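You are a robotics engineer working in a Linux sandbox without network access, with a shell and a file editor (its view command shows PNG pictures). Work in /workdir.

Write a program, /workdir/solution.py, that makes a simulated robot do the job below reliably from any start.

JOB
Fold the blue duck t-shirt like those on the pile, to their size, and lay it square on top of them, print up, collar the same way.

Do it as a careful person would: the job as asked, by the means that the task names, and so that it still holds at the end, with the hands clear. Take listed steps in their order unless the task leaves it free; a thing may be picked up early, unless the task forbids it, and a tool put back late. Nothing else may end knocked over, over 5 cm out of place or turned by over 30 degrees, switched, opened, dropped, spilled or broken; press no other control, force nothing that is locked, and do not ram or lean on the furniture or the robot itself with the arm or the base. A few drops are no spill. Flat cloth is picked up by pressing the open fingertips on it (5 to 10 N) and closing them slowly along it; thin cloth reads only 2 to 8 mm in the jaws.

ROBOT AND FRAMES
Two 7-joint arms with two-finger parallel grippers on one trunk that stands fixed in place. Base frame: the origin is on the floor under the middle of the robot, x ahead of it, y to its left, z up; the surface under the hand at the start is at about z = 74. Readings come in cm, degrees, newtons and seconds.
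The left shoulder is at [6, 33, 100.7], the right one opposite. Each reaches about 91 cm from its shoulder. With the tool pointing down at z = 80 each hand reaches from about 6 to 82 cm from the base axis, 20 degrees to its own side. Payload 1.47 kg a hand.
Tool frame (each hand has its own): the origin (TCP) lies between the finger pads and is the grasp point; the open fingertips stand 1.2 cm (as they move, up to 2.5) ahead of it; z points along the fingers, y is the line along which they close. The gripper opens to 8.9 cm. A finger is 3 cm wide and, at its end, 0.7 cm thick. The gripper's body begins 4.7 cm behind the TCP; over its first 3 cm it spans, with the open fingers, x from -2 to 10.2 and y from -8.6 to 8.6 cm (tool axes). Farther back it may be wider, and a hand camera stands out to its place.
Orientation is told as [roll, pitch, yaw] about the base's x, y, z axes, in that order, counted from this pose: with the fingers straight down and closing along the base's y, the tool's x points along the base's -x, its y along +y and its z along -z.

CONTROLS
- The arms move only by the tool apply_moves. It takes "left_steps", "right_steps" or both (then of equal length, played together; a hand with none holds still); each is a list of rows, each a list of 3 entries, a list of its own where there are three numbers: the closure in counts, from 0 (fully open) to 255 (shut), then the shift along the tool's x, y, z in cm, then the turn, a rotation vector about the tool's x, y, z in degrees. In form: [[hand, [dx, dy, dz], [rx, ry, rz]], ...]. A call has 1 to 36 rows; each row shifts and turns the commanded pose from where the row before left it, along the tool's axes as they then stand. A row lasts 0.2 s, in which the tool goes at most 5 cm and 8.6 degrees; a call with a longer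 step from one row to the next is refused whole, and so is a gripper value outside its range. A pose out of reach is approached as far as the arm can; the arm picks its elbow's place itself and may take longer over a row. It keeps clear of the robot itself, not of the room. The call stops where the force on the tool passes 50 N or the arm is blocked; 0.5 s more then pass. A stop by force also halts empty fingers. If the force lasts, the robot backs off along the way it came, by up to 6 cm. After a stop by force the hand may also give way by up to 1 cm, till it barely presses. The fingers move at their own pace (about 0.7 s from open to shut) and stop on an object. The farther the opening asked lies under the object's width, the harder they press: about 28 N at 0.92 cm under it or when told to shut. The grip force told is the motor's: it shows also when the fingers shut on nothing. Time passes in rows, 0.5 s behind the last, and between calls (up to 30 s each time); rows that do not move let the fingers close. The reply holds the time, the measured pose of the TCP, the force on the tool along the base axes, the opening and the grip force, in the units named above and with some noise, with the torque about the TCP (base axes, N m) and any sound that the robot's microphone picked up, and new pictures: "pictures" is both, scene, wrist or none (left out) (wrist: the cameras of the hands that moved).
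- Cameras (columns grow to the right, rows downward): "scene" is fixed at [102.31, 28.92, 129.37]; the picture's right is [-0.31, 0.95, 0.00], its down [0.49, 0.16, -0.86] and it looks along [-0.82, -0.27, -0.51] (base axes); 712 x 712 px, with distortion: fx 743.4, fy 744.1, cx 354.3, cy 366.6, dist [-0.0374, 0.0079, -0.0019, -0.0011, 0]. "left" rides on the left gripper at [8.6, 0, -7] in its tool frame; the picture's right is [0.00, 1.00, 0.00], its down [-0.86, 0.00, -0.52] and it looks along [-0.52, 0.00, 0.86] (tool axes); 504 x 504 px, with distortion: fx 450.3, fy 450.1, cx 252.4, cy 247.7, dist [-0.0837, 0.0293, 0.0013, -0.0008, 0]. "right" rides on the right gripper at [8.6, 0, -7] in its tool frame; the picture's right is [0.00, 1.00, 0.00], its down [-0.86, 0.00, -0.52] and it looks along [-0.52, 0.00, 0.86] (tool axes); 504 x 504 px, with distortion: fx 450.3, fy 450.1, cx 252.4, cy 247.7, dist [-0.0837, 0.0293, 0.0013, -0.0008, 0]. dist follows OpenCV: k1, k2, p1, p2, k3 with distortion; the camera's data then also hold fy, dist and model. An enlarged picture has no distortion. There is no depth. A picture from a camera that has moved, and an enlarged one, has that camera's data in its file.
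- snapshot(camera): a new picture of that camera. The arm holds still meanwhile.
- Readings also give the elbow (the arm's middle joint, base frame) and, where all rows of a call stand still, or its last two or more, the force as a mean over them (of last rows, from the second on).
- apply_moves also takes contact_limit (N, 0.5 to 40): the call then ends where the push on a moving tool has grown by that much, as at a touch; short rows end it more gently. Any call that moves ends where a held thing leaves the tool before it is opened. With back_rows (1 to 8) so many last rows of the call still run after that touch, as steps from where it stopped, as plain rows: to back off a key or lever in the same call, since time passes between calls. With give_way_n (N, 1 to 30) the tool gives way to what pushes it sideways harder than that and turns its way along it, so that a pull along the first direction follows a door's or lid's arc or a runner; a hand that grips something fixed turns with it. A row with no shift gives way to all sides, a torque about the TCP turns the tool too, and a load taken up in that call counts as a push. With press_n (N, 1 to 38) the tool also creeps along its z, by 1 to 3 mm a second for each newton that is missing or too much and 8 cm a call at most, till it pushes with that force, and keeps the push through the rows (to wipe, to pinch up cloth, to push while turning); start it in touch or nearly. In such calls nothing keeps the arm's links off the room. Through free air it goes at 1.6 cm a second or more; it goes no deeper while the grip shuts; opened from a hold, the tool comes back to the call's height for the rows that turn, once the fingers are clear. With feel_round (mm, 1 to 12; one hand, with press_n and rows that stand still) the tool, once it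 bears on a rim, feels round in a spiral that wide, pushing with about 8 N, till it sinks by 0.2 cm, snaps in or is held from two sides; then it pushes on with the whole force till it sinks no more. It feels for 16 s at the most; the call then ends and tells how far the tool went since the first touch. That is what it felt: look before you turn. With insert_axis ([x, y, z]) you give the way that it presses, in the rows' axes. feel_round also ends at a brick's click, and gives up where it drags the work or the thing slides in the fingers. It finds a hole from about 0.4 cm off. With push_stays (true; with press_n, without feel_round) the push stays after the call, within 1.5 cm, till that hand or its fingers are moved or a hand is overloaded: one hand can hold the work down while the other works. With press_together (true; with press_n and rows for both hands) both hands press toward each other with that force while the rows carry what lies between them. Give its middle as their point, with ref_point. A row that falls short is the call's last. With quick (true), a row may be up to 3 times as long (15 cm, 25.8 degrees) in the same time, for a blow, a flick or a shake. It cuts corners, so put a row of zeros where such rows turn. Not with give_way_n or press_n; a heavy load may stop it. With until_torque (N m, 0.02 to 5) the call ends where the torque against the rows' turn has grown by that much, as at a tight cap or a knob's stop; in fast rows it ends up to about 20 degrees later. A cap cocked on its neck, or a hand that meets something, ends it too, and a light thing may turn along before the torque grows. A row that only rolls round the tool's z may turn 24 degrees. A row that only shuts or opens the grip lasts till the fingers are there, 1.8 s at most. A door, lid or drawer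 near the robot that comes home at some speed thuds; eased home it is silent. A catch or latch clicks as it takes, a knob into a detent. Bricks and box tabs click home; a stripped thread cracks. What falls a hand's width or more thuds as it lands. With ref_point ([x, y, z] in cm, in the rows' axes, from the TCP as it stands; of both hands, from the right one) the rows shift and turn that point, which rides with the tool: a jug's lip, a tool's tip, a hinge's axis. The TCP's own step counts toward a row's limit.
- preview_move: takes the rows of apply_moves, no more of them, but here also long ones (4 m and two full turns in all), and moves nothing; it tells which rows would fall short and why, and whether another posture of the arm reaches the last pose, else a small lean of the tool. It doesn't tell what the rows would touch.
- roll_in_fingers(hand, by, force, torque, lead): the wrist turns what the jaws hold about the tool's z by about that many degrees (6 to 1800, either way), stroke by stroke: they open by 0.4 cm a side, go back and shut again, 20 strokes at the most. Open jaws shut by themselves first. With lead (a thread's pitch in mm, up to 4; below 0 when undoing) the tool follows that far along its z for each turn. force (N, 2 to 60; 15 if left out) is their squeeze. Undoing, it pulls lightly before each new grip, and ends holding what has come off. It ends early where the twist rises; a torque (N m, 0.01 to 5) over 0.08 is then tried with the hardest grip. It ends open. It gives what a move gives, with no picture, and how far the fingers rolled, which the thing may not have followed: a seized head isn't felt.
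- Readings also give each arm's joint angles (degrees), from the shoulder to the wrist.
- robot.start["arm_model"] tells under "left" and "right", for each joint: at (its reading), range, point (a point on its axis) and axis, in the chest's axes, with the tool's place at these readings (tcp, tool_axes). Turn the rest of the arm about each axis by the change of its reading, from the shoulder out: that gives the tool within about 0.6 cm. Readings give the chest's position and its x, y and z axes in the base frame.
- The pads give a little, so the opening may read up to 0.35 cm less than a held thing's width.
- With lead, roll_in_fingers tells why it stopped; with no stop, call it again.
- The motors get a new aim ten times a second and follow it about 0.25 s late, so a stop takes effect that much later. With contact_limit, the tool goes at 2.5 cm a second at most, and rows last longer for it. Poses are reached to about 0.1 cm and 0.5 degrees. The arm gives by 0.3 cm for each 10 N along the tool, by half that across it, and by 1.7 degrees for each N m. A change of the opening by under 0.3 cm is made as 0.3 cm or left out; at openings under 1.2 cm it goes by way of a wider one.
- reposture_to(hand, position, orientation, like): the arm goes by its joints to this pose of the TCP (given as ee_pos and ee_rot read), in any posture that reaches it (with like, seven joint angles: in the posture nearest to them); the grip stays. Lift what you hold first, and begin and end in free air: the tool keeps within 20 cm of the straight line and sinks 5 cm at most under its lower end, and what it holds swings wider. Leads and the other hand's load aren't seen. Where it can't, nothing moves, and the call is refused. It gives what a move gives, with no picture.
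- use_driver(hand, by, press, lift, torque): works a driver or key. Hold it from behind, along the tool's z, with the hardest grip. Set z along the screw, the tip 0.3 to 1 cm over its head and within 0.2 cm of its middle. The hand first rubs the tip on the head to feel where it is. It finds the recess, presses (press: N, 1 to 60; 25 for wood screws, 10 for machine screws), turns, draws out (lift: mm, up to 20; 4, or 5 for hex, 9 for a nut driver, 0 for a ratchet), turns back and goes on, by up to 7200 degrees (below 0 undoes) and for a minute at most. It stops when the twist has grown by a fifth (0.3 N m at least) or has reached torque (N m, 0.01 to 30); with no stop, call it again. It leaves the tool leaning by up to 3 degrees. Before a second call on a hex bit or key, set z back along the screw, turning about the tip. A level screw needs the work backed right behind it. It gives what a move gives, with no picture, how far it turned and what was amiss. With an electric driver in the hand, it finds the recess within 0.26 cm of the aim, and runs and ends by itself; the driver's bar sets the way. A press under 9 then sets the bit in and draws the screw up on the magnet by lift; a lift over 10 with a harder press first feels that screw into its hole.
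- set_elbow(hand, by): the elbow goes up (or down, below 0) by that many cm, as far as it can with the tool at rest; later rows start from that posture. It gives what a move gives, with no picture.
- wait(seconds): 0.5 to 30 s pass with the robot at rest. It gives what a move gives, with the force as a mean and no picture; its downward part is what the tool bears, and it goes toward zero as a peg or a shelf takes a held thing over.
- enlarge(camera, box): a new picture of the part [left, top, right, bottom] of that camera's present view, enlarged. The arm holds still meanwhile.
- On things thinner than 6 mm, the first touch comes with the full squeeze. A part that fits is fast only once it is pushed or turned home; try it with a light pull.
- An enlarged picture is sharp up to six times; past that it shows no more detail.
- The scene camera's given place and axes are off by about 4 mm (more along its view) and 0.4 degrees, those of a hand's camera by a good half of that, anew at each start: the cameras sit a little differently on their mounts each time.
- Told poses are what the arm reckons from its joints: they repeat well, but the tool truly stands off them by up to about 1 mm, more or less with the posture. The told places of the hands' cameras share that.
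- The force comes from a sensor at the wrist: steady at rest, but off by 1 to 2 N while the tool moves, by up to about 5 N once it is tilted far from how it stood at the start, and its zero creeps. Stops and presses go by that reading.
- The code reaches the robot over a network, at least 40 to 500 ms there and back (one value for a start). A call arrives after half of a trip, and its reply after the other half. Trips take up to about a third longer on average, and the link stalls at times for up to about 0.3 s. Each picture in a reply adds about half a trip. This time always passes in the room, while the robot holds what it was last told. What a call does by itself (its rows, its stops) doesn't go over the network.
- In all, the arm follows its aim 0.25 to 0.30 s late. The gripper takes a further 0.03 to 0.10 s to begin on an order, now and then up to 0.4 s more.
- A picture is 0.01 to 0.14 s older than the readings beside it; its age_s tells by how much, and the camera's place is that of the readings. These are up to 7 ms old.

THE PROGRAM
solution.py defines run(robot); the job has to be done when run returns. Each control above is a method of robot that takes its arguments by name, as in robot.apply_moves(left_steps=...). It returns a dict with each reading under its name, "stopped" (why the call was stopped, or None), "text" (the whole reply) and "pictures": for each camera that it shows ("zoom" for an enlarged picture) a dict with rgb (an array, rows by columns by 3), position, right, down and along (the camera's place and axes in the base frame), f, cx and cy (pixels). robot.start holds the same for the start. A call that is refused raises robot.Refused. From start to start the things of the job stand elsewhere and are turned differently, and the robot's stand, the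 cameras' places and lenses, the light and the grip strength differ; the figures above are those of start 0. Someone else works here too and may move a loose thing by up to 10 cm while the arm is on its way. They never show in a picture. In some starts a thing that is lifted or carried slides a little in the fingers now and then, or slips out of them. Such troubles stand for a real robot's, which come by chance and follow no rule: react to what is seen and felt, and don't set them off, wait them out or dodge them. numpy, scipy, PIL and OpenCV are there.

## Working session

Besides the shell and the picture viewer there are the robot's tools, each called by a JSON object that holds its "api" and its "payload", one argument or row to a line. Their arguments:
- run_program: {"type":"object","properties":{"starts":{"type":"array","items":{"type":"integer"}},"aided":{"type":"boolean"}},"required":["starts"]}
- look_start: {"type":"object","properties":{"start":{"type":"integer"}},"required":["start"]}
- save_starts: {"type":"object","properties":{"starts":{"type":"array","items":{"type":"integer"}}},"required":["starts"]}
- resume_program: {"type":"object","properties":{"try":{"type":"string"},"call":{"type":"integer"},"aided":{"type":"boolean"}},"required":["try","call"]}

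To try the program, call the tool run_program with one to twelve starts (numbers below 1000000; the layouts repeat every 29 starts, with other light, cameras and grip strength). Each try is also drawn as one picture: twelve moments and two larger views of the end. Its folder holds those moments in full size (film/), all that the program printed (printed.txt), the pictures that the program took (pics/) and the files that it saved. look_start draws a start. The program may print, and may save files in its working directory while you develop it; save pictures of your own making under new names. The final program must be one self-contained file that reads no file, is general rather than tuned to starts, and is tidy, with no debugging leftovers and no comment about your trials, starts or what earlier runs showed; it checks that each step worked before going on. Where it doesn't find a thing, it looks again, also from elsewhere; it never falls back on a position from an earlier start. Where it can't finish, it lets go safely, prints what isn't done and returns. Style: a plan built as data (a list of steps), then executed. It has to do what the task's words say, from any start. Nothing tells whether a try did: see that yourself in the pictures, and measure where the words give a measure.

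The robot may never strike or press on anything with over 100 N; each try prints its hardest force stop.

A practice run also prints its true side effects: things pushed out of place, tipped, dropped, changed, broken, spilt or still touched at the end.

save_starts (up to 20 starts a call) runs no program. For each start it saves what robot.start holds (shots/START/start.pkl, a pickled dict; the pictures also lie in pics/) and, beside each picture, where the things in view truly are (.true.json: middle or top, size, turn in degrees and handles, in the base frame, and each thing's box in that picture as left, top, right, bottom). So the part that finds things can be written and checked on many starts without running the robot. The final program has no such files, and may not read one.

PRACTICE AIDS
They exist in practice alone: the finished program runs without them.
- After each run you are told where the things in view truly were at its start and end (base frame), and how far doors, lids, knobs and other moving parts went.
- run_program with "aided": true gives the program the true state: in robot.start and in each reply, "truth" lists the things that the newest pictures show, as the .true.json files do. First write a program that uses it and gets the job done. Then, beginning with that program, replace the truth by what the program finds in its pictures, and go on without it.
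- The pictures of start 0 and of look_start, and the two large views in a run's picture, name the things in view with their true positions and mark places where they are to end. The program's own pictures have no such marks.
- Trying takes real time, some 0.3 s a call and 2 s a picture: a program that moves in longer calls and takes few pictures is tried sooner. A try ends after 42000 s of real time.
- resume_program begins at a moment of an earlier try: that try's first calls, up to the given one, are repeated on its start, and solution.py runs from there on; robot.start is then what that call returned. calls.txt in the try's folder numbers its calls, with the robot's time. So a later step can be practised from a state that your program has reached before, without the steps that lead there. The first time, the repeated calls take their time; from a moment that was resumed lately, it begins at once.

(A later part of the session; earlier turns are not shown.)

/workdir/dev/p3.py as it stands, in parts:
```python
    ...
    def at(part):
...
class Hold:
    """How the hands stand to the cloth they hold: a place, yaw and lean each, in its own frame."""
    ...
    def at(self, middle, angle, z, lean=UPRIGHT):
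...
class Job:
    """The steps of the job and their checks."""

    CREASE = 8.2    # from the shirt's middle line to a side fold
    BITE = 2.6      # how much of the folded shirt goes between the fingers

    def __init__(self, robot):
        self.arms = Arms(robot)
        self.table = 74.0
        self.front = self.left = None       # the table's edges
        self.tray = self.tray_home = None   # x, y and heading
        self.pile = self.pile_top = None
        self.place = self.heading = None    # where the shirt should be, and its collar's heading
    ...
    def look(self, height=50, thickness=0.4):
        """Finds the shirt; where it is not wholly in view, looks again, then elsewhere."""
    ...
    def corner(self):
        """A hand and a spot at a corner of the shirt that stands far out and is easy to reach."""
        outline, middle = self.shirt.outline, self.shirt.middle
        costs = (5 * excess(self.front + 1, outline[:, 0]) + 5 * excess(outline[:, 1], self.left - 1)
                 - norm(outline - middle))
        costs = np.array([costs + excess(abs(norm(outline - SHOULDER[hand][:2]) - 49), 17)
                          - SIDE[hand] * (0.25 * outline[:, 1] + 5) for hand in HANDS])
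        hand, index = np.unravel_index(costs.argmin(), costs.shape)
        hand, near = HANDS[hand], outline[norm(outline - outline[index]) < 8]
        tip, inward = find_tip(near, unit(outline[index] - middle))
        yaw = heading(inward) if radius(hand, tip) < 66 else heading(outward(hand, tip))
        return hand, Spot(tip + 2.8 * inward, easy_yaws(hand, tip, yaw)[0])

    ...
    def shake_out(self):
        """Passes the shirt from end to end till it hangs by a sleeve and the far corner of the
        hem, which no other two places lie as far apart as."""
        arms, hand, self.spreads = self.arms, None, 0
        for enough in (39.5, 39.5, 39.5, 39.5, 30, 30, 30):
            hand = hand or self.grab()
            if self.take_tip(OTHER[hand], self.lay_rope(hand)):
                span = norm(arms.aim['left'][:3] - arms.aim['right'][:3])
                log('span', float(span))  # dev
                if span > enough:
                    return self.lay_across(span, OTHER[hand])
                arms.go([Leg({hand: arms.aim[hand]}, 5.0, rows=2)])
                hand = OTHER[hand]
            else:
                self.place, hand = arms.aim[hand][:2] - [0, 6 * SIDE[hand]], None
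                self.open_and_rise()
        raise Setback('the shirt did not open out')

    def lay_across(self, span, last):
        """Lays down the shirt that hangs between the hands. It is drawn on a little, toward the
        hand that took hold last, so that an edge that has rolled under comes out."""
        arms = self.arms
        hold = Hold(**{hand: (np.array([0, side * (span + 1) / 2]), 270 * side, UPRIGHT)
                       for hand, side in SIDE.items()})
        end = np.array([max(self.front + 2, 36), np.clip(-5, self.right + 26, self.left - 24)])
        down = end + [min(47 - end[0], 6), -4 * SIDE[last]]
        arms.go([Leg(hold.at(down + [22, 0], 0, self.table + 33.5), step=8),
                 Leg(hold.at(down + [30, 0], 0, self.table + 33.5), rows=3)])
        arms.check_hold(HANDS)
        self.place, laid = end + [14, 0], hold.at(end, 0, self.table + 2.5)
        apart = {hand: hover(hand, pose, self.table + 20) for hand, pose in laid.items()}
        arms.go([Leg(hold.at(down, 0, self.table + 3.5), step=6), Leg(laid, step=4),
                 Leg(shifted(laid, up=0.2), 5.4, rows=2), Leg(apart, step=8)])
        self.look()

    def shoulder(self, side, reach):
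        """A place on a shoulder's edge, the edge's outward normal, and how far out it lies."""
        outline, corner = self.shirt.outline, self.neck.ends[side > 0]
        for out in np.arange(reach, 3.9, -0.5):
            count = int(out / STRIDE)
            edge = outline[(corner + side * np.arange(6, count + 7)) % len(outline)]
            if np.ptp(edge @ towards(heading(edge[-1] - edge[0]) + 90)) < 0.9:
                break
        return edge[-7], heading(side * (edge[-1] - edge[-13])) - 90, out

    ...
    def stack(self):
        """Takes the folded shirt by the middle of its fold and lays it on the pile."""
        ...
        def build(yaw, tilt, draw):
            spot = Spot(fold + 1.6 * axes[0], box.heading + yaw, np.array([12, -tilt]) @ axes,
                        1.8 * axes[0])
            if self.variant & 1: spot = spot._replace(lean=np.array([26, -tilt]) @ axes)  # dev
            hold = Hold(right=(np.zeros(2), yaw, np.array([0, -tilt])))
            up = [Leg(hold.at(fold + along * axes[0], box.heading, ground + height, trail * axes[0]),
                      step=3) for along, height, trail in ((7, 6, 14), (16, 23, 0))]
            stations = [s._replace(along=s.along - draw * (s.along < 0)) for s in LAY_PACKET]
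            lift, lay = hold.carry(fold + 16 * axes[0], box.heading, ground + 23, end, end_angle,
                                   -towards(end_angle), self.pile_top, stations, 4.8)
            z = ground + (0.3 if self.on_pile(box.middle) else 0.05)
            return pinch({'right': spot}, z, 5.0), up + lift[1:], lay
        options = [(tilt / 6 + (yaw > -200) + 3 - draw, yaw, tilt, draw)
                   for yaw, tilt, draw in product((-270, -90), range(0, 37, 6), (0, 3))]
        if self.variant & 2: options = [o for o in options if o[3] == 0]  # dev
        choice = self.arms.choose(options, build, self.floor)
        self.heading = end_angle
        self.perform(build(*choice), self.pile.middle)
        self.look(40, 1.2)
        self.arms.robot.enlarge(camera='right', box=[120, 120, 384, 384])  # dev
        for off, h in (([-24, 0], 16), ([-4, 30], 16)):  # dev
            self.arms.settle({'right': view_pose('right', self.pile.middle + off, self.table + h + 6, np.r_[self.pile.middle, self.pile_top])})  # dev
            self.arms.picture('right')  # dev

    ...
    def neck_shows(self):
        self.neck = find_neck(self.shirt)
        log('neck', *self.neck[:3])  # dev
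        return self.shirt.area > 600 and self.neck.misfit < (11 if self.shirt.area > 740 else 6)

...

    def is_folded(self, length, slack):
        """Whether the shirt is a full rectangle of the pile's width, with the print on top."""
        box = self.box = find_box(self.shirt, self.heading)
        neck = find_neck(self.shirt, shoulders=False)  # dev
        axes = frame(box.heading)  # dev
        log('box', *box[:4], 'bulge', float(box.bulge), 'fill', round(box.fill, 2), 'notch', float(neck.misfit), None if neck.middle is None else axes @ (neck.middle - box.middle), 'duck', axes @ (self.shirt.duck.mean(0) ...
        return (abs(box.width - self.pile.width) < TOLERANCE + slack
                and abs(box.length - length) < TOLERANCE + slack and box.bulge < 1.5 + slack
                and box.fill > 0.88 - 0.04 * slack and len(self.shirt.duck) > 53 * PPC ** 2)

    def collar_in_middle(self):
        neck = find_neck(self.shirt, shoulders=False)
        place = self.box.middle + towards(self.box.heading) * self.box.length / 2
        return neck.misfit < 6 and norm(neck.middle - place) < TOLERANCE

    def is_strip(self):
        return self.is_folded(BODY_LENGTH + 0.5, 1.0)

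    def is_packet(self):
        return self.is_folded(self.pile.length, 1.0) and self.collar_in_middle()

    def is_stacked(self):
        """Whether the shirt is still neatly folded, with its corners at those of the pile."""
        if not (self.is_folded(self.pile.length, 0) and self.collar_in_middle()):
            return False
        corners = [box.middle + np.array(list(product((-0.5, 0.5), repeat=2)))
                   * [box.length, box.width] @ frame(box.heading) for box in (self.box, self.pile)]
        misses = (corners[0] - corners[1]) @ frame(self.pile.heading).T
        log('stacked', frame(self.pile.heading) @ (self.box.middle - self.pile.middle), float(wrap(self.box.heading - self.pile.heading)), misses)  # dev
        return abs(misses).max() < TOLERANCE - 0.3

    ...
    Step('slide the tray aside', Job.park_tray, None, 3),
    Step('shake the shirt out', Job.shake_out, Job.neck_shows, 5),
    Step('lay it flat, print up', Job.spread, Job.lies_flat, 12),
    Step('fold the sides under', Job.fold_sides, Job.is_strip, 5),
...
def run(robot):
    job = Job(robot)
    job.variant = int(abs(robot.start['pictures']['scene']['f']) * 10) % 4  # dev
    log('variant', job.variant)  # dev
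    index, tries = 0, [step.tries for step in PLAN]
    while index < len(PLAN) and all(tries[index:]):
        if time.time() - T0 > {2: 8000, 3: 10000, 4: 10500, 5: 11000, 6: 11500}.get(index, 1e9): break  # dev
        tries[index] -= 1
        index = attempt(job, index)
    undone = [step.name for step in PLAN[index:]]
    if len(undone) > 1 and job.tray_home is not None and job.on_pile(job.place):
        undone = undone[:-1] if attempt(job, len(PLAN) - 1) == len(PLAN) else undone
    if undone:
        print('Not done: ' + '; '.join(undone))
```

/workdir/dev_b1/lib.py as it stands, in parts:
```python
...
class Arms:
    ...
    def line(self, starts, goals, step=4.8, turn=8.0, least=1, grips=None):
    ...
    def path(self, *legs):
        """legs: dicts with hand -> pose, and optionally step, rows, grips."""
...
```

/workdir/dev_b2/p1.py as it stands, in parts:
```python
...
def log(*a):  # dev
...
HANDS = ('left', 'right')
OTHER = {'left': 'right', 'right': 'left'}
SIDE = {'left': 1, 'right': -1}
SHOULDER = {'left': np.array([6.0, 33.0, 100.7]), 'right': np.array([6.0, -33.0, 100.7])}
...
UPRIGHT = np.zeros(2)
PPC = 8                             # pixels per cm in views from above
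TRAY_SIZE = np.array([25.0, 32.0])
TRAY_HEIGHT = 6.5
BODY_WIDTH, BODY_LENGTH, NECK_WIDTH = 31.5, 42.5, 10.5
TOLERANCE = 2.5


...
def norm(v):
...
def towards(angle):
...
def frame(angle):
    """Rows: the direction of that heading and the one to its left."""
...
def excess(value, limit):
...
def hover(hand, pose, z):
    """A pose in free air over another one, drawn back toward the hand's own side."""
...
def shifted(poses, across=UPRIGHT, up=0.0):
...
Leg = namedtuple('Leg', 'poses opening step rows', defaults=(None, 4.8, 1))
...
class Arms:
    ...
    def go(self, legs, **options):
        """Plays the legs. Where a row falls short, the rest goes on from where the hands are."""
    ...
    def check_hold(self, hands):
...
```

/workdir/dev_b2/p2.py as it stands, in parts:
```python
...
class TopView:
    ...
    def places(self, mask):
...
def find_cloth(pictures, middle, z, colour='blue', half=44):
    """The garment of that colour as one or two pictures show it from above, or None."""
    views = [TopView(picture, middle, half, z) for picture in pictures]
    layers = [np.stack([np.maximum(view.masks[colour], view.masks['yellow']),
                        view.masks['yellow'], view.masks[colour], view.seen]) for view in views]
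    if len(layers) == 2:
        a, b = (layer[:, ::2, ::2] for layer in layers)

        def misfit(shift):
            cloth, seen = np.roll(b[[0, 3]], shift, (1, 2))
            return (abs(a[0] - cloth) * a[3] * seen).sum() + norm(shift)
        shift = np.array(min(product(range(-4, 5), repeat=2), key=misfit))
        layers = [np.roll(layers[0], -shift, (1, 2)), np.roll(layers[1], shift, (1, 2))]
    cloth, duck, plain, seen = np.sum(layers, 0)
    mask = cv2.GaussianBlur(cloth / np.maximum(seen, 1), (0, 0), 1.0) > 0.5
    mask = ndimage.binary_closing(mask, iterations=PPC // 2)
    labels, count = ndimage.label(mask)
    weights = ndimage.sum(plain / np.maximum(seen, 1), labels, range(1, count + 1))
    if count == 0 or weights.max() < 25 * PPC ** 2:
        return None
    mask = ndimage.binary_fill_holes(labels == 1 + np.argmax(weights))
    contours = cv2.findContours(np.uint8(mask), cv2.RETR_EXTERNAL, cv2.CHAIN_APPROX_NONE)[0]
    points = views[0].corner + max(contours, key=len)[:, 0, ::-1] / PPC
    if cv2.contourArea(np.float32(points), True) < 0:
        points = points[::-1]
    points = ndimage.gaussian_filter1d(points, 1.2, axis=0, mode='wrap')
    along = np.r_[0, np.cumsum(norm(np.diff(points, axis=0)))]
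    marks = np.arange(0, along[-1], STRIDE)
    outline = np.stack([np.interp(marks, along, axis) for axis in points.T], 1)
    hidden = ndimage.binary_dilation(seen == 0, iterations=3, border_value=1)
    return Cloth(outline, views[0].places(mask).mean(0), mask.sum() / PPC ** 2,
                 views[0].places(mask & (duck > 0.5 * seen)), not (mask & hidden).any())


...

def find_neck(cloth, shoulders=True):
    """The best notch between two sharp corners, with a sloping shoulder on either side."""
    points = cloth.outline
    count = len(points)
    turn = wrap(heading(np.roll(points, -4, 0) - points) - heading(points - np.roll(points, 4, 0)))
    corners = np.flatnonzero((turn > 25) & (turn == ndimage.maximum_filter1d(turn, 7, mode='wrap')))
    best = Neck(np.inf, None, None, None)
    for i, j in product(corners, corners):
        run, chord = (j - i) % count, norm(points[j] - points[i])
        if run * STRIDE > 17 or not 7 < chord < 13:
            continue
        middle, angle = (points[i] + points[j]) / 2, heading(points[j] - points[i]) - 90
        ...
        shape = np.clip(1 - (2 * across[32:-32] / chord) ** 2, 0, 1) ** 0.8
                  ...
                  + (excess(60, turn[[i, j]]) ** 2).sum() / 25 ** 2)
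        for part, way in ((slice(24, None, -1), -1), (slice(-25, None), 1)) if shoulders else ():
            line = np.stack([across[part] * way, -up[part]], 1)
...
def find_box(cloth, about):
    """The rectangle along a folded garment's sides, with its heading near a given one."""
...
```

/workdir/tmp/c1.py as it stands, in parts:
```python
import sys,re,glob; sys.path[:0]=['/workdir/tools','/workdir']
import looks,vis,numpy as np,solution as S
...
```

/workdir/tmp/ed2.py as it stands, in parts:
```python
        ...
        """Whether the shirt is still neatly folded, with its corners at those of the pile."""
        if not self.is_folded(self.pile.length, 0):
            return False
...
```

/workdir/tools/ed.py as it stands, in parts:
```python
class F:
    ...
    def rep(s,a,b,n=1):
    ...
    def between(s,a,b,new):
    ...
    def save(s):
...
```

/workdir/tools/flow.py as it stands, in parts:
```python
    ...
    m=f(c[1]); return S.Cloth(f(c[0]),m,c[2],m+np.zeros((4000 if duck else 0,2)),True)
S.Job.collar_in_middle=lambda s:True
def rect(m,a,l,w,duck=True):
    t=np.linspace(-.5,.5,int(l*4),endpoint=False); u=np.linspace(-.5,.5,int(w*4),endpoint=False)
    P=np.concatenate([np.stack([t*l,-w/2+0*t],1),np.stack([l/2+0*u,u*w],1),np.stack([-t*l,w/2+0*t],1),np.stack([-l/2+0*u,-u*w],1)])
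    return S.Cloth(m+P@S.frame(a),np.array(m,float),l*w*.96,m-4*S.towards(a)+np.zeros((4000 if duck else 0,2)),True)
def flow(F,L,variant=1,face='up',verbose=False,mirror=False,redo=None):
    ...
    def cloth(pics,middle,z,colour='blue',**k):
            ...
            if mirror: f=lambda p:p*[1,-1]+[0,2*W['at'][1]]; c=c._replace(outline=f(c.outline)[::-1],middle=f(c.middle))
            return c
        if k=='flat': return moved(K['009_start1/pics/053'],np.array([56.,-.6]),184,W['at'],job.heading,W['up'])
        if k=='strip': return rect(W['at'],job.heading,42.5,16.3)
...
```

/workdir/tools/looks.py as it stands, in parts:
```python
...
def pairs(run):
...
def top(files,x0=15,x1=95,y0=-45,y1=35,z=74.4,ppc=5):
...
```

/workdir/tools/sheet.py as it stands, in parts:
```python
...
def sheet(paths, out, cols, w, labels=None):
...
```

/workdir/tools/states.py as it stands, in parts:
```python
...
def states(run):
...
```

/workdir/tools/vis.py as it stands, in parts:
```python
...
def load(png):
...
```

```bash
cd /workdir; cat > tmp/e.py <<'E'
import sys; sys.path.insert(0,'/workdir/tools')
from ed import F
f=F('p1.py')
f.rep("""BODY_WIDTH, BODY_LENGTH, NECK_WIDTH = 31.5, 42.5, 10.5
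""","""BODY_WIDTH, BODY_LENGTH, NECK_WIDTH = 31.5, 42.5, 10.5
PRINT_TO_COLLAR = np.array([14.3, 0.5])     # up the shirt, and to its left
""").save()
f=F('p2.py')
f.rep("""    layers = [np.stack([np.maximum(view.masks[colour], view.masks['yellow']),
                        view.masks['yellow'], view.masks[colour], view.seen]) for view in views]
""","""    layers = [np.stack([np.maximum(view.masks[colour], view.masks['yellow']), view.seen,
                        *map(view.masks.get, (colour, 'yellow', 'wood'))]) for view in views]
""")
f.rep("np.roll(b[[0, 3]], shift, (1, 2))","np.roll(b[:2], shift, (1, 2))").rep("* a[3] * seen","* a[1] * seen")
f.rep("cloth, duck, plain, seen = np.sum","cloth, seen, plain, yellow, wood = np.sum")
f.rep("""    hidden = ndimage.binary_dilation(seen == 0, iterations=3, border_value=1)
""","""    hidden = ndimage.binary_dilation(seen == 0, iterations=3, border_value=1)
    # In sunlight the print pales to the colour of the wood.
    duck = mask & (yellow > 0.5 * seen) | ndimage.binary_opening(mask & (wood > 0.5 * seen), None, 6)
""")
f.rep("views[0].places(mask & (duck > 0.5 * seen)), not","views[0].places(duck), not")
f.rep("def find_neck(cloth, shoulders=True):","def find_neck(cloth):")
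f.rep("(slice(-25, None), 1)) if shoulders else ():","(slice(-25, None), 1)):")
f.save()
f=F('p3.py')
f.rep("BITE = 2.6 ","BITE = 2.1 ")
f.between('''        """A hand and a spot at a corner of the shirt that stands far''','''        hand, index = np.unravel_index''','''        """A hand and a spot at a far corner of the shirt. Hung from there, a shirt that lies
        rolled about the line that it was held by unrolls."""
        outline, middle = self.shirt.outline, self.shirt.middle
        costs = (5 * excess(outline[:, 1], self.left - 1) - outline[:, 0]
                 - 0.4 * norm(outline - middle))
        costs = np.array([costs + excess(abs(norm(outline - SHOULDER[hand][:2]) - 56), 22)
                          - SIDE[hand] * (0.1 * outline[:, 1] - 1.5) for hand in HANDS])
''')
f.rep("for enough in (39.5, 39.5, 39.5, 39.5, 30, 30, 30):","for enough in (37, 37, 37, 30, 30, 30):")
f.rep("return self.lay_across(span, OTHER[hand])","return self.lay_across(span)")
f.between("    def lay_across(self, span, last):","    def shoulder(self",'''    def lay_across(self, span):
        """Lays down the shirt that hangs between the hands, drawing it toward the robot."""
        arms = self.arms
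        hold = Hold(**{hand: (np.array([0, side * (span + 1) / 2]), 270 * side, UPRIGHT)
                       for hand, side in SIDE.items()})
        end = np.array([max(self.front + 2, 36),
                        np.clip(-5, self.right + span / 2 + 8, self.left - 24)])
        down = end + [min(47 - end[0], 6), 0]
        arms.go([Leg(hold.at(down + [22, 0], 0, self.table + 33.5), step=8),
                 Leg(hold.at(down + [30, 0], 0, self.table + 33.5), rows=3)])
        arms.check_hold(HANDS)
        self.place, laid = end + [14, 0], hold.at(end, 0, self.table + 2.5)
        apart = {hand: hover(hand, pose, self.table + 20) for hand, pose in laid.items()}
        arms.go([Leg(hold.at(down, 0, self.table + 3.5), step=6), Leg(laid, step=4),
                 Leg(shifted(laid, up=0.2), 5.4, rows=2), Leg(apart, step=8)])
        self.look()

''')
f.rep("""            if self.variant & 1: spot = spot._replace(lean=np.array([26, -tilt]) @ axes)  # dev
""","").rep("""        if self.variant & 2: options = [o for o in options if o[3] == 0]  # dev
""","")
f.rep("for off, h in (([-24, 0], 16), ([-4, 30], 16)):  # dev","for off, h in (([-24, 0], 16),):  # dev")
f.rep("return self.shirt.area > 600 and self.neck.misfit < (11 if self.shirt.area > 740 else 6)","return self.shirt.area > 740 and self.neck.misfit < (20 if self.shirt.area > 1150 else 11)")
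f.between("    def is_folded(self, length, slack):","    def is_strip(self)",'''    def is_folded(self, length, slack):
        """Whether the shirt is a full rectangle of the pile's width, with the print on top and
        the collar in the middle of one end."""
        box = self.box = find_box(self.shirt, self.heading)
        log('box', *box[:4], 'bulge', float(box.bulge), 'fill', round(box.fill, 2), 'duck', frame(box.heading) @ (self.shirt.duck.mean(0) - box.middle) if len(self.shirt.duck) else None)  # dev
        if len(self.shirt.duck) < 53 * PPC ** 2:
            return False
        collar = frame(box.heading) @ (self.shirt.duck.mean(0) - box.middle) + PRINT_TO_COLLAR
        return (abs(box.width - self.pile.width) < TOLERANCE + slack
                and abs(box.length - length) < TOLERANCE + slack
                and box.bulge < 1.5 + slack and box.fill > 0.88 - 0.04 * slack
                and norm(collar - [box.length / 2, 0]) < TOLERANCE)

''')
f.rep("return self.is_folded(self.pile.length, 1.0) and self.collar_in_middle()","return self.is_folded(self.pile.length, 1.0)")
f.rep("if not (self.is_folded(self.pile.length, 0) and self.collar_in_middle()):","if not self.is_folded(self.pile.length, 0):")
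f.rep("Job.neck_shows, 5)","Job.neck_shows, 7)").rep("Job.lies_flat, 12)","Job.lies_flat, 14)")
f.rep("""    job.variant = int(abs(robot.start['pictures']['scene']['f']) * 10) % 4  # dev
    log('variant', job.variant)  # dev
""","")
f.save()
E
cat tools/ed.py; python tmp/e.py; sed -n '/def corner/,/def grab/p' solution.py; cat tmp/c1.py
```

```text
class F:
    def __init__(s,p): s.p='/workdir/dev/'+p; s.t=open(s.p).read()
    def rep(s,a,b,n=1):
        assert s.t.count(a)==n,(s.t.count(a),a)
        s.t=s.t.replace(a,b); return s
    def between(s,a,b,new):
        assert s.t.count(a)==1,(s.t.count(a),a)
        i=s.t.index(a); j=s.t.index(b,i) if b else len(s.t); s.t=s.t[:i]+new+s.t[j:]; return s
    def save(s):
        open(s.p,'w').write(s.t)
        open('/workdir/solution.py','w').write(''.join(open(f'/workdir/dev/p{i}.py').read() for i in (1,2,3)))
    def corner(self):
        """A hand and a spot at a far corner of the shirt. Hung from there, a shirt that lies
        rolled about the line that it was held by unrolls."""
        outline, middle = self.shirt.outline, self.shirt.middle
        costs = (5 * excess(outline[:, 1], self.left - 1) - outline[:, 0]
                 - 0.4 * norm(outline - middle))
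        costs = np.array([costs + excess(abs(norm(outline - SHOULDER[hand][:2]) - 56), 22)
                          - SIDE[hand] * (0.1 * outline[:, 1] - 1.5) for hand in HANDS])
        hand, index = np.unravel_index(costs.argmin(), costs.shape)
        hand, near = HANDS[hand], outline[norm(outline - outline[index]) < 8]
        tip, inward = find_tip(near, unit(outline[index] - middle))
        yaw = heading(inward) if radius(hand, tip) < 66 else heading(outward(hand, tip))
        return hand, Spot(tip + 2.8 * inward, easy_yaws(hand, tip, yaw)[0])

    def grab(self):
import sys,re,glob; sys.path[:0]=['/workdir/tools','/workdir']
import looks,vis,numpy as np,solution as S
S.log=lambda *a:None
for s in (0,1,2,3,5,6,8,10,11,13,16,20):
    run=f'018_start{s}'; out=[]
    for n,k,f in looks.pairs(run):
        if k!='pair' or n<60: continue
        c=S.find_cloth([vis.load(x) for x in f],np.array([55.,0]),74.5)
        if c: out.append(f'{n}:{c.area:.0f}/{len(c.duck)/64:.1f}')
    g=S.find_cloth([vis.load(f'/workdir/runs/{run}/pics/010_right.png')],np.array([52.,-80]),77.7,'green')
    print(s,'green',round(len(g.duck)/64),' '.join(out))
```

```bash
cd /workdir; python - <<'E'
import sys; sys.path.insert(0,'/workdir/tools')
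from ed import F
F('p3.py').rep("costs + excess(abs(norm(outline - SHOULDER[hand][:2]) - 56), 22)","costs + 3 * excess(abs(norm(outline - SHOULDER[hand][:2]) - 56), 21)").save()
E
cat > tmp/cn.py <<'E'
import sys,re,glob; sys.path[:0]=['/workdir/tools','/workdir']
import looks,vis,sheet,states,cv2,numpy as np,solution as S
S.log=lambda *a:None
from multiprocessing import Pool
def one(r):
    out=[]
    for n,f,c in states.states(r):
        j=S.Job.__new__(S.Job); j.shirt=c; j.left=60
        ok=j.neck_shows()
        txt=f'{r[9:]}:{n} {c.area:.0f} d{len(c.duck)/64:.0f} {j.neck.misfit:.0f}'
        if ok or c.area<450 or 630<c.area<720 and len(c.duck)>3000: out.append((None,txt)); continue
        h,sp=j.corner(); x,y=c.middle
        im=looks.top(f,x-32,x+32,y-32,y+32,ppc=4.2)
        P=lambda p:(int((y+32-p[1])*4.2),int((x+32-p[0])*4.2))
        cv2.circle(im,P(sp.point),4,(0,0,255) if h=='right' else (0,255,0),-1)
        d=S.towards(sp.yaw+90)*3.2; cv2.line(im,P(sp.point-d),P(sp.point+d),(0,0,255),1)
        out.append((im,txt))
    return out
runs=[r[5:] for r in sorted(glob.glob('runs/01[89]_*'))]
res=Pool(8).map(one,runs)
for r in res: print(' | '.join(t for _,t in r))
al=[x for r in res for x in r if x[0] is not None]
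sheet.sheet([a for a,_ in al],'tmp/st.png',7,268,[t for _,t in al])
E
python tmp/cn.py
```

```text
0:68 714 d0 32 | 0:98 865 d5 0 | 0:111 1309 d73 0 | 0:124 658 d72 10 | 0:136 382 d70 5
1:69 780 d2 4 | 1:83 1140 d71 0
10:67 1031 d0 33 | 10:98 820 d0 1 | 10:111 1347 d77 0 | 10:124 701 d77 10 | 10:136 396 d77 6
11:69 813 d0 28 | 11:100 852 d0 0 | 11:113 1337 d74 0 | 11:126 682 d79 11 | 11:138 385 d72 7
13:69 889 d5 1 | 13:83 1370 d77 0 | 13:97 688 d75 10 | 13:111 389 d72 8
16:68 580 d0 13 | 16:97 488 d0 8
2:70 1010 d0 21 | 2:100 807 d0 0 | 2:113 1340 d77 1 | 2:126 674 d78 10
20:48 308 d0 20 | 20:75 784 d0 0 | 20:89 1340 d79 0 | 20:103 672 d73 11 | 20:117 386 d76 9
3:70 564 d0 15 | 3:99 914 d20 0 | 3:113 1344 d79 0 | 3:126 705 d78 10 | 3:138 403 d79 6
5:70 555 d0 8 | 5:101 1010 d0 inf
6:69 858 d11 1 | 6:83 1288 d79 1 | 6:97 670 d79 22
8:71 796 d10 30 | 8:101 810 d1 8 | 8:114 1119 d67 1
33:62 623 d0 15 | 33:87 526 d0 3 | 33:110 627 d0 3 | 33:126 889 d0 21 | 33:139 1185 d0 1 | 33:150 1287 d73 inf
36:74 494 d0 inf | 36:97 508 d0 8 | 36:128 505 d0 5
38:61 838 d12 13 | 38:86 854 d7 0 | 38:99 1258 d69 0 | 38:112 682 d76 10 | 38:125 395 d67 9
41:60 907 d18 1 | 41:74 1365 d80 7 | 41:88 682 d81 12 | 41:102 376 d73 8 | 41:167 651 d0 1 | 41:179 995 d0 35
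43:77 1054 d0 27 | 43:109 1083 d0 33 | 43:132 1031 d0 inf
44:63 849 d0 0 | 44:77 1256 d0 4 | 44:91 1319 d74 1 | 44:105 651 d75 9 | 44:145 909 d0 0 | 44:157 1249 d79 12
46:75 1047 d0 22 | 46:98 1008 d0 inf | 46:121 848 d7 0 | 46:134 1266 d74 0 | 46:146 686 d75 10 | 46:158 362 d73 11
47:62 1083 d0 19 | 47:87 1027 d0 inf | 47:118 1066 d0 inf | 47:141 1004 d0 inf
50:64 870 d16 37 | 50:88 840 d8 0 | 50:101 1208 d77 1 | 50:114 674 d77 10 | 50:126 389 d80 7
51:62 878 d10 0 | 51:76 1310 d74 0 | 51:91 686 d76 10 | 51:104 407 d77 7 | 51:169 975 d65 0 | 51:181 1258 d74 1 | 51:193 681 d74 10 | 51:205 383 d71 8
56:61 867 d0 0 | 56:83 1284 d0 1 | 56:96 1384 d77 0 | 56:110 681 d81 10
57:66 1087 d0 23 | 57:96 1030 d0 inf | 57:114 1048 d0 inf | 57:136 1014 d0 inf | 57:158 831 d0 0 | 57:170 1286 d0 1 | 57:182 1387 d76 0 | 57:194 695 d77 10 | 57:206 391 d78 15
```

View /workdir/tmp/st.png

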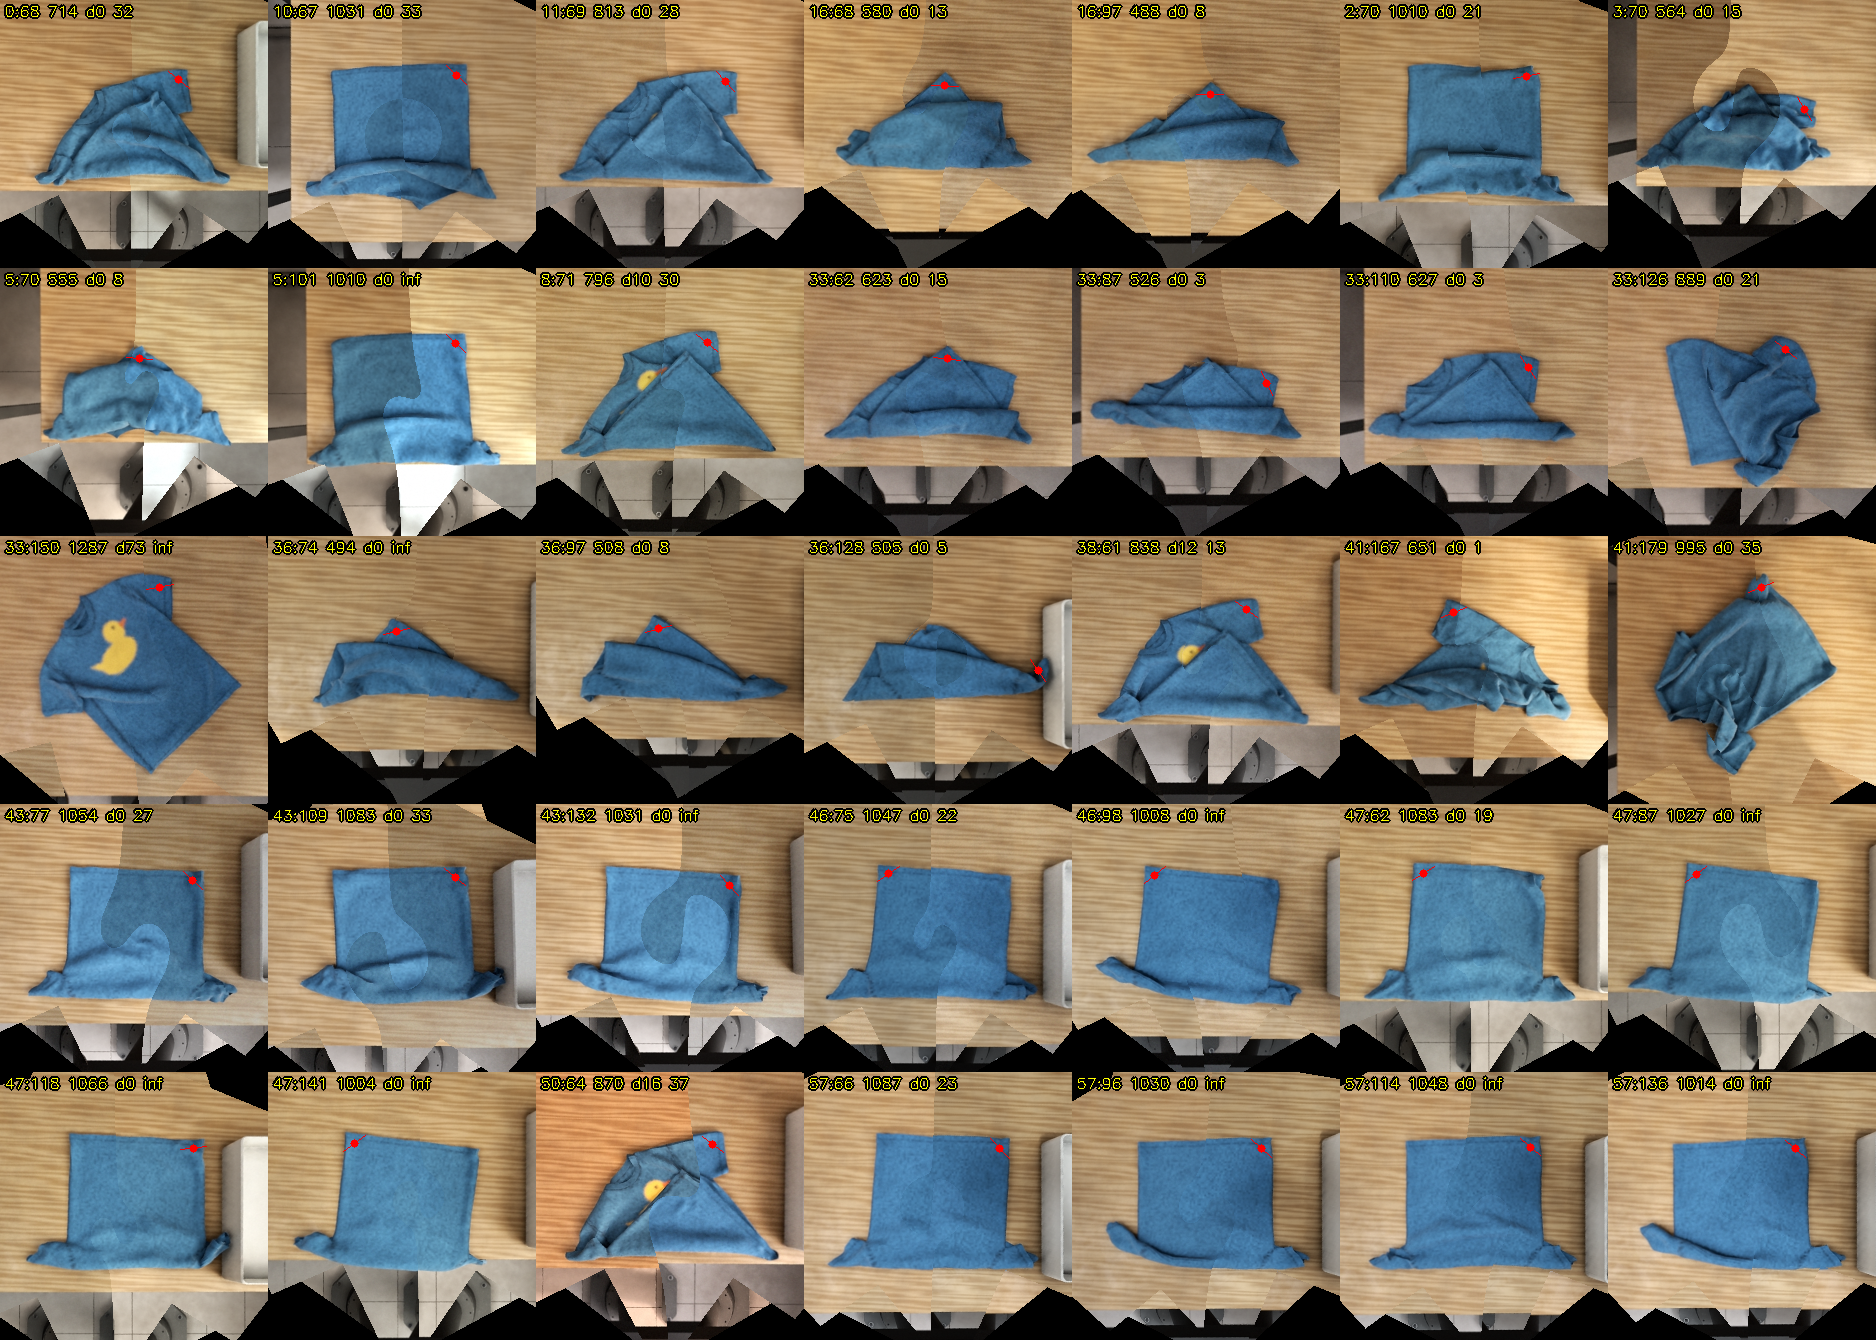

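```bash
cd /workdir; python - <<'E'
import sys; sys.path.insert(0,'/workdir/tools')
from ed import F
F('p3.py').rep("""        costs = (5 * excess(outline[:, 1], self.left - 1) - outline[:, 0]
                 - 0.4 * norm(outline - middle))
""","""        costs = (5 * excess(outline[:, 1], self.left - 1) - outline[:, 0]
                 + 5 * excess(TRAY_SIZE[0] / 2 + 7, abs(outline[:, 1] - self.tray[1]))
                 - 0.4 * norm(outline - middle))
""").rep("< 53 * PPC","< 58 * PPC").save()
t=open('/workdir/tools/flow.py').read()
t=t.replace("S.Job.collar_in_middle=lambda s:True\n","").replace("m-4*S.towards(a)+np.zeros((4000","m+(l/2-14.3)*S.towards(a)+np.zeros((4000").replace("            return c\n","            return c._replace(area=850)\n")
open('/workdir/tools/flow.py','w').write(t)
E
cat > tmp/c2.py <<'E'
import sys,re,glob; sys.path[:0]=['/workdir/tools','/workdir']
import looks,vis,numpy as np,solution as S,os
S.log=lambda *a:None
from multiprocessing import Pool
def one(r):
    out=[]
    boxes=[l for l in open(f'runs/{r}/log.txt') if l.startswith('box')]
    heads=[(np.array(eval(re.search(r'\[.*?\]',l).group())),float(l.split(']')[1].split()[0])) for l in boxes]
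    pl=[l for l in open(f'runs/{r}/log.txt') if l.startswith('pile')]
    pz=float(pl[-1].split()[1]); pm=np.array(eval(re.search(r'\[.*?\]',pl[-1]).group()))
    P=looks.pairs(r)
    for i,(n,k,f) in enumerate(P):
        if n<80: continue
        if k=='pair': c=S.find_cloth([vis.load(x) for x in f],np.array([55.,0]),75.0)
        elif k=='right' and i+1<len(P) and P[i+1][1]=='zoom': c=S.find_cloth([vis.load(f[0])],pm,pz+1.65)
        else: continue
        if c is None or len(c.duck)<1000 or c.area>730: continue
        m,h=min(heads,key=lambda x:S.norm(x[0]-c.middle)); b=S.find_box(c,h)
        d=S.frame(b.heading)@(c.duck.mean(0)-b.middle)
        out.append(f'{n}: {b.length:.1f}x{b.width:.1f} d{len(c.duck)/64:.0f} off {b.length/2-d[0]:.1f},{-d[1]:.1f}')
    g=S.find_cloth([vis.load(f) for n,k,fs in P[:6] if 9<=n<=13 and k=='right' for f in fs],pm,pz,'green')
    return r+f' green {len(g.duck)/64:.0f} '+' | '.join(out)
runs=[r[5:] for r in sorted(glob.glob('runs/01[89]_*')) if 'box' in open(r+'/log.txt').read()]
for r in Pool(8).map(one,runs): print(r)
E
python tmp/c2.py; cat tmp/all.py; nproc
```

```text
import sys; sys.path.insert(0,'/workdir/tools')
from flow import flow
from multiprocessing import Pool
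C=[(18,32),(23,48),(33,47),(28,17),(38,17),(43,32)]
def f(a): return flow(*a)
a=[x for x in sys.argv[1:] if x[0]!='-']
args=[(F,L,int(a[0]),a[1],False,'-m' in sys.argv,eval(a[2]) if len(a)>2 else None) for F,L in C]
with Pool(2) as p: print('\n'.join(p.map(f,args)))
2multiprocessing.pool.RemoteTraceback: 
"""
Traceback (most recent call last):
  File "/workdir/tmp/c2.py", line 10, in one
    pz=float(pl[-1].split()[1]); pm=np.array(eval(re.search(r'\[.*?\]',pl[-1]).group()))
ValueError: could not convert string to float: 'at'
"""

The above exception was the direct cause of the following exception:

Traceback (most recent call last):
  File "/workdir/tmp/c2.py", line 24, in <module>
    for r in Pool(8).map(one,runs): print(r)
             ~~~~~~~~~~~^^^^^^^^^^
ValueError: could not convert string to float: 'at'
```

```bash
cd /workdir; sed -i "s/if l.startswith('pile')\]/if re.match(r'pile \\\\d',l)]/; s/Pool(8)/Pool(2)/" tmp/c2.py; python tmp/c2.py 2>&1 | tail -22; python tmp/all.py 0 down -m | grep -v "^  grab" | cut -c1-150
```

```text
018_start0 green 82 124: 42.4x15.5 d71 off 13.9,0.6 | 136: 21.9x18.1 d69 off 14.8,0.6 | 148: 21.8x17.4 d78 off 15.6,1.0
018_start10 green 80 124: 42.9x16.3 d76 off 14.2,1.0 | 136: 22.2x18.0 d80 off 14.6,1.1
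018_start11 green 81 126: 42.5x16.2 d78 off 13.7,0.2 | 138: 22.8x17.7 d75 off 14.8,0.7 | 150: 22.1x17.0 d78 off 14.2,0.3
018_start13 green 80 97: 43.4x15.9 d77 off 14.2,0.1 | 111: 22.6x18.2 d75 off 14.6,0.5 | 116: 22.6x18.1 d76 off 14.6,0.5
018_start2 green 85 126: 42.2x15.7 d76 off 14.1,1.1 | 138: 22.4x15.8 d61 off 14.9,1.4
018_start20 green 80 103: 42.2x16.1 d72 off 13.7,0.6 | 117: 23.2x17.7 d72 off 15.4,0.8 | 129: 22.5x17.2 d75 off 15.5,1.1
018_start3 green 85 126: 43.1x16.4 d77 off 14.3,0.2 | 138: 22.2x18.7 d75 off 14.7,1.0
018_start6 green 84 97: 42.2x16.1 d78 off 13.5,1.4 | 102: 42.1x16.1 d77 off 13.4,1.4
019_start38 green 81 112: 42.5x15.9 d75 off 14.0,0.5 | 125: 22.8x18.2 d67 off 14.7,0.5 | 143: 21.9x17.1 d79 off 14.5,0.6
019_start41 green 87 88: 43.3x16.0 d78 off 14.4,0.3 | 102: 23.0x17.1 d75 off 15.3,0.7 | 121: 22.6x16.8 d69 off 16.0,0.7
019_start44 green 67 105: 42.6x15.0 d72 off 14.5,1.9 | 110: 42.5x15.0 d74 off 14.4,1.9
019_start46 green 76 146: 42.9x15.9 d75 off 14.5,1.1 | 158: 21.6x17.1 d72 off 13.9,1.4
019_start50 green 90 114: 42.7x15.7 d75 off 13.8,0.6 | 126: 22.4x18.4 d80 off 14.6,1.1 | 145: 20.5x16.1 d73 off 14.5,0.6
019_start51 green 83 91: 42.7x16.2 d75 off 13.9,0.3 | 104: 22.8x18.4 d76 off 14.8,1.1 | 123: 21.4x18.1 d79 off 13.7,1.2 | 193: 42.4x16.0 d73 off 14.2,1.1 | 205: 22.0x18.2 d74 off 14.5,1.0 | 223: 20.6x17.6 d78 off 13.4,0.8
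019_start56 green 83 110: 43.0x15.5 d80 off 14.0,-0.2 | 143: 21.3x16.8 d86 off 13.5,-0.4
019_start57 green 79 194: 43.0x16.0 d76 off 14.5,0.3 | 206: 22.4x17.8 d78 off 14.3,0.3 | 224: 22.0x17.0 d80 off 14.5,0.3
== F=18 L=32 v0 down mirror=True steps=8 done=True sim=221 cpu=3
  choose spread 576 120 cost 3.9 strain 0.7 {14: 0.5} 1 -12.5 180 [42.0, 17.5] (0, 0)
  choose fold_sides 144 120 cost 2.0 strain 0.0 {} -1 left 85 [59.0, -0.5]
  choose fold_half 156 120 cost 3.1 strain 2.7 {14: 2.7} 85.0 [57.0, -3.5]
     fold it in half: WARN arms close 3.1 row 4 wrist/fore
     fold it in half: WARN arms close 3.7 row 12 wrist/fore
  choose stack 28 0 cost 0.0 strain 0.0 {} -270 0 3
== F=23 L=48 v0 down mirror=True steps=8 done=True sim=221 cpu=3
  choose spread 576 120 cost 3.5 strain 0.6 {14: 0.6} 1 2.5 180 [43.0, 25.5] (0, 0)
  choose fold_sides 144 120 cost 6.9 strain 0.6 {4: 0.6} 1 left 85 [58.0, 0.5]
  choose fold_half 156 120 cost 3.1 strain 1.8 {14: 1.8} 85.0 [56.0, -2.5]
     fold it in half: WARN arms close 3.8 row 4 wrist/fore
  choose stack 28 0 cost 0.0 strain 0.0 {} -270 0 3
== F=33 L=47 v0 down mirror=True steps=8 done=True sim=221 cpu=3
  choose spread 576 120 cost 3.8 strain 0.5 {14: 0.5} 1 2.5 180 [45.0, 28.5] (0, 0)
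  choose fold_sides 144 120 cost 4.8 strain 1.4 {4: 0.7, 10: 0.7} 1 left 85 [56.0, 2.5]
  choose fold_half 156 120 cost 3.1 strain 0.8 {14: 0.8} 85.0 [54.0, -0.5]
  choose stack 28 0 cost 0.0 strain 0.0 {} -270 0 3
== F=28 L=17 v0 down mirror=True steps=8 done=True sim=223 cpu=3
     shake the shirt: WARN fast joint 46 row 3
  choose spread 576 120 cost 5.0 strain 2.0 {10: 1.3, 14: 0.5} 1 2.5 180 [40.0, 6.5] (1, 0)
  choose fold_sides 144 120 cost 5.5 strain 0.0 {} -1 left 80 [54.0, -7.5]
  choose fold_half 156 120 cost 3.0 strain 0.4 {14: 0.4} 80.0 [52.0, -7.5]
  choose stack 28 0 cost 0.0 strain 0.0 {} -270 0 3
== F=38 L=17 v0 down mirror=True steps=8 done=True sim=224 cpu=3
  choose spread 576 120 cost 8.9 strain 1.3 {3: 0.6, 10: 0.4} 1 2.5 180 [46.0, 6.5] (1, 0)
  choose fold_sides 72 0 cost 7.5 strain 0.1 {} -1 left 85 [55.0, -7.5]
  choose fold_half 156 120 cost 3.0 strain 1.6 {14: 1.6} 85.0 [53.0, -7.5]
  choose stack 28 0 cost 1.0 strain 2.3 {10: 0.7, 12: 1.7} -270 6 3
== F=43 L=32 v0 down mirror=True steps=8 done=True sim=222 cpu=3
  choose spread 576 120 cost 6.9 strain 0.5 {3: 0.5} 1 -12.5 180 [55.0, 21.5] (0, 0)
  choose fold_sides 144 120 cost 2.7 strain 1.3 {4: 0.7, 10: 0.6} 1 left 85 [57.0, 2.5]
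  choose fold_half 156 120 cost 3.1 strain 2.0 {14: 2.0} 85.0 [55.0, -0.5]
     fold it in half: WARN arms close 3.9 row 4 wrist/fore
  choose stack 28 0 cost 0.0 strain 0.0 {} -270 0 3
```

```bash
cd /workdir; python - <<'E'
import sys; sys.path.insert(0,'/workdir/tools')
from ed import F
F('p1.py').rep("[14.3, 0.5]","[14.4, 0.7]").save()
F('p3.py').rep("{2: 8000, 3: 10000, 4: 10500, 5: 11000, 6: 11500}","{2: 9500, 3: 11500, 4: 12000, 5: 12500, 6: 13000}").save()
E
python tmp/all.py 0 sure "(6,2)" | cut -c1-150 | grep -v "choose"; python tmp/all.py 0 up "(2,2)" | cut -c1-150 | grep -v "choose"; rm -rf dev_b3; mkdir dev_b3; cp dev/p?.py dev_b3/
```

```text
== F=18 L=32 v0 sure mirror=False steps=13 done=True sim=403 cpu=6
  grab right [40.0, -53.0] -180.0
     fold it in half: WARN arms close 3.1 row 4 wrist/fore
     fold it in half: WARN arms close 3.7 row 12 wrist/fore
  SETBACK (made up)
  grab right [47.9, -89.9] -233.2
  grab right [58.5, -27.3] -200.7
     fold it in half: WARN arms close 3.1 row 4 wrist/fore
     fold it in half: WARN arms close 3.7 row 12 wrist/fore
== F=23 L=48 v0 sure mirror=False steps=13 done=True sim=402 cpu=6
  grab right [45.0, -37.0] -180.0
     shake the shirt: WARN fast joint 47 row 4
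  SETBACK (made up)
  grab right [52.9, -73.9] -221.3
  grab right [58.5, -11.3] -200.7
     shake the shirt: WARN fast joint 49 row 3
== F=33 L=47 v0 sure mirror=False steps=13 done=True sim=403 cpu=6
  grab right [55.0, -38.0] -180.0
     lay it flat, pr: WARN right knuckle low 75.3 row 15
  SETBACK (made up)
  grab right [62.9, -74.9] -216.6
  grab right [65.5, -12.3] -200.7
     lay it flat, pr: WARN right knuckle low 75.3 row 15
== F=28 L=17 v0 sure mirror=False steps=13 done=True sim=405 cpu=6
  grab right [50.0, -60.0] -180.0
     shake the shirt: WARN fast joint 46 row 3
     shake the shirt: WARN fast joint 45 row 4
     fold it in half: WARN arms close 4.0 row 4 wrist/fore
  SETBACK (made up)
  grab right [57.5, -92.5] -227.1
  grab right [60.5, -28.8] -200.7
     fold it in half: WARN arms close 4.0 row 4 wrist/fore
== F=38 L=17 v0 sure mirror=False steps=13 done=True sim=408 cpu=6
  grab right [57.0, -60.0] -180.0
  SETBACK (made up)
  grab right [51.4, -91.8] -233.7
  grab right [66.5, -28.8] -200.7
== F=43 L=32 v0 sure mirror=False steps=13 done=True sim=405 cpu=6
  grab right [59.0, -53.0] -180.0
     fold it in half: WARN arms close 3.9 row 4 wrist/fore
  SETBACK (made up)
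  grab right [72.6, -77.6] -211.8
  grab right [66.5, -27.3] -200.7
     fold it in half: WARN arms close 3.9 row 4 wrist/fore
== F=18 L=32 v0 up mirror=False steps=10 done=True sim=282 cpu=5
  grab right [40.0, -53.0] -180.0
  SETBACK (made up)
  grab right [59.7, -16.1] -218.0
     fold it in half: WARN arms close 3.1 row 4 wrist/fore
     fold it in half: WARN arms close 3.7 row 12 wrist/fore
== F=23 L=48 v0 up mirror=False steps=10 done=True sim=281 cpu=5
  grab right [45.0, -37.0] -180.0
     shake the shirt: WARN fast joint 47 row 4
  SETBACK (made up)
  grab right [59.7, -6.3] -218.0
== F=33 L=47 v0 up mirror=False steps=10 done=True sim=281 cpu=6
  grab right [55.0, -38.0] -180.0
  SETBACK (made up)
  grab right [59.7, -7.3] -218.0
     lay it flat, pr: WARN right knuckle low 75.4 row 15
== F=28 L=17 v0 up mirror=False steps=10 done=True sim=282 cpu=4
  grab right [50.0, -60.0] -180.0
     shake the shirt: WARN fast joint 46 row 3
     shake the shirt: WARN fast joint 45 row 4
  SETBACK (made up)
  grab right [59.7, -18.1] -218.0
     fold it in half: WARN arms close 4.0 row 4 wrist/fore
== F=38 L=17 v0 up mirror=False steps=10 done=True sim=284 cpu=4
  grab right [57.0, -60.0] -180.0
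  SETBACK (made up)
  grab right [63.7, -18.1] -218.0
== F=43 L=32 v0 up mirror=False steps=10 done=True sim=283 cpu=4
  grab right [59.0, -53.0] -180.0
  SETBACK (made up)
  grab right [68.7, -16.1] -166.9
     fold it in half: WARN arms close 3.9 row 4 wrist/fore
```

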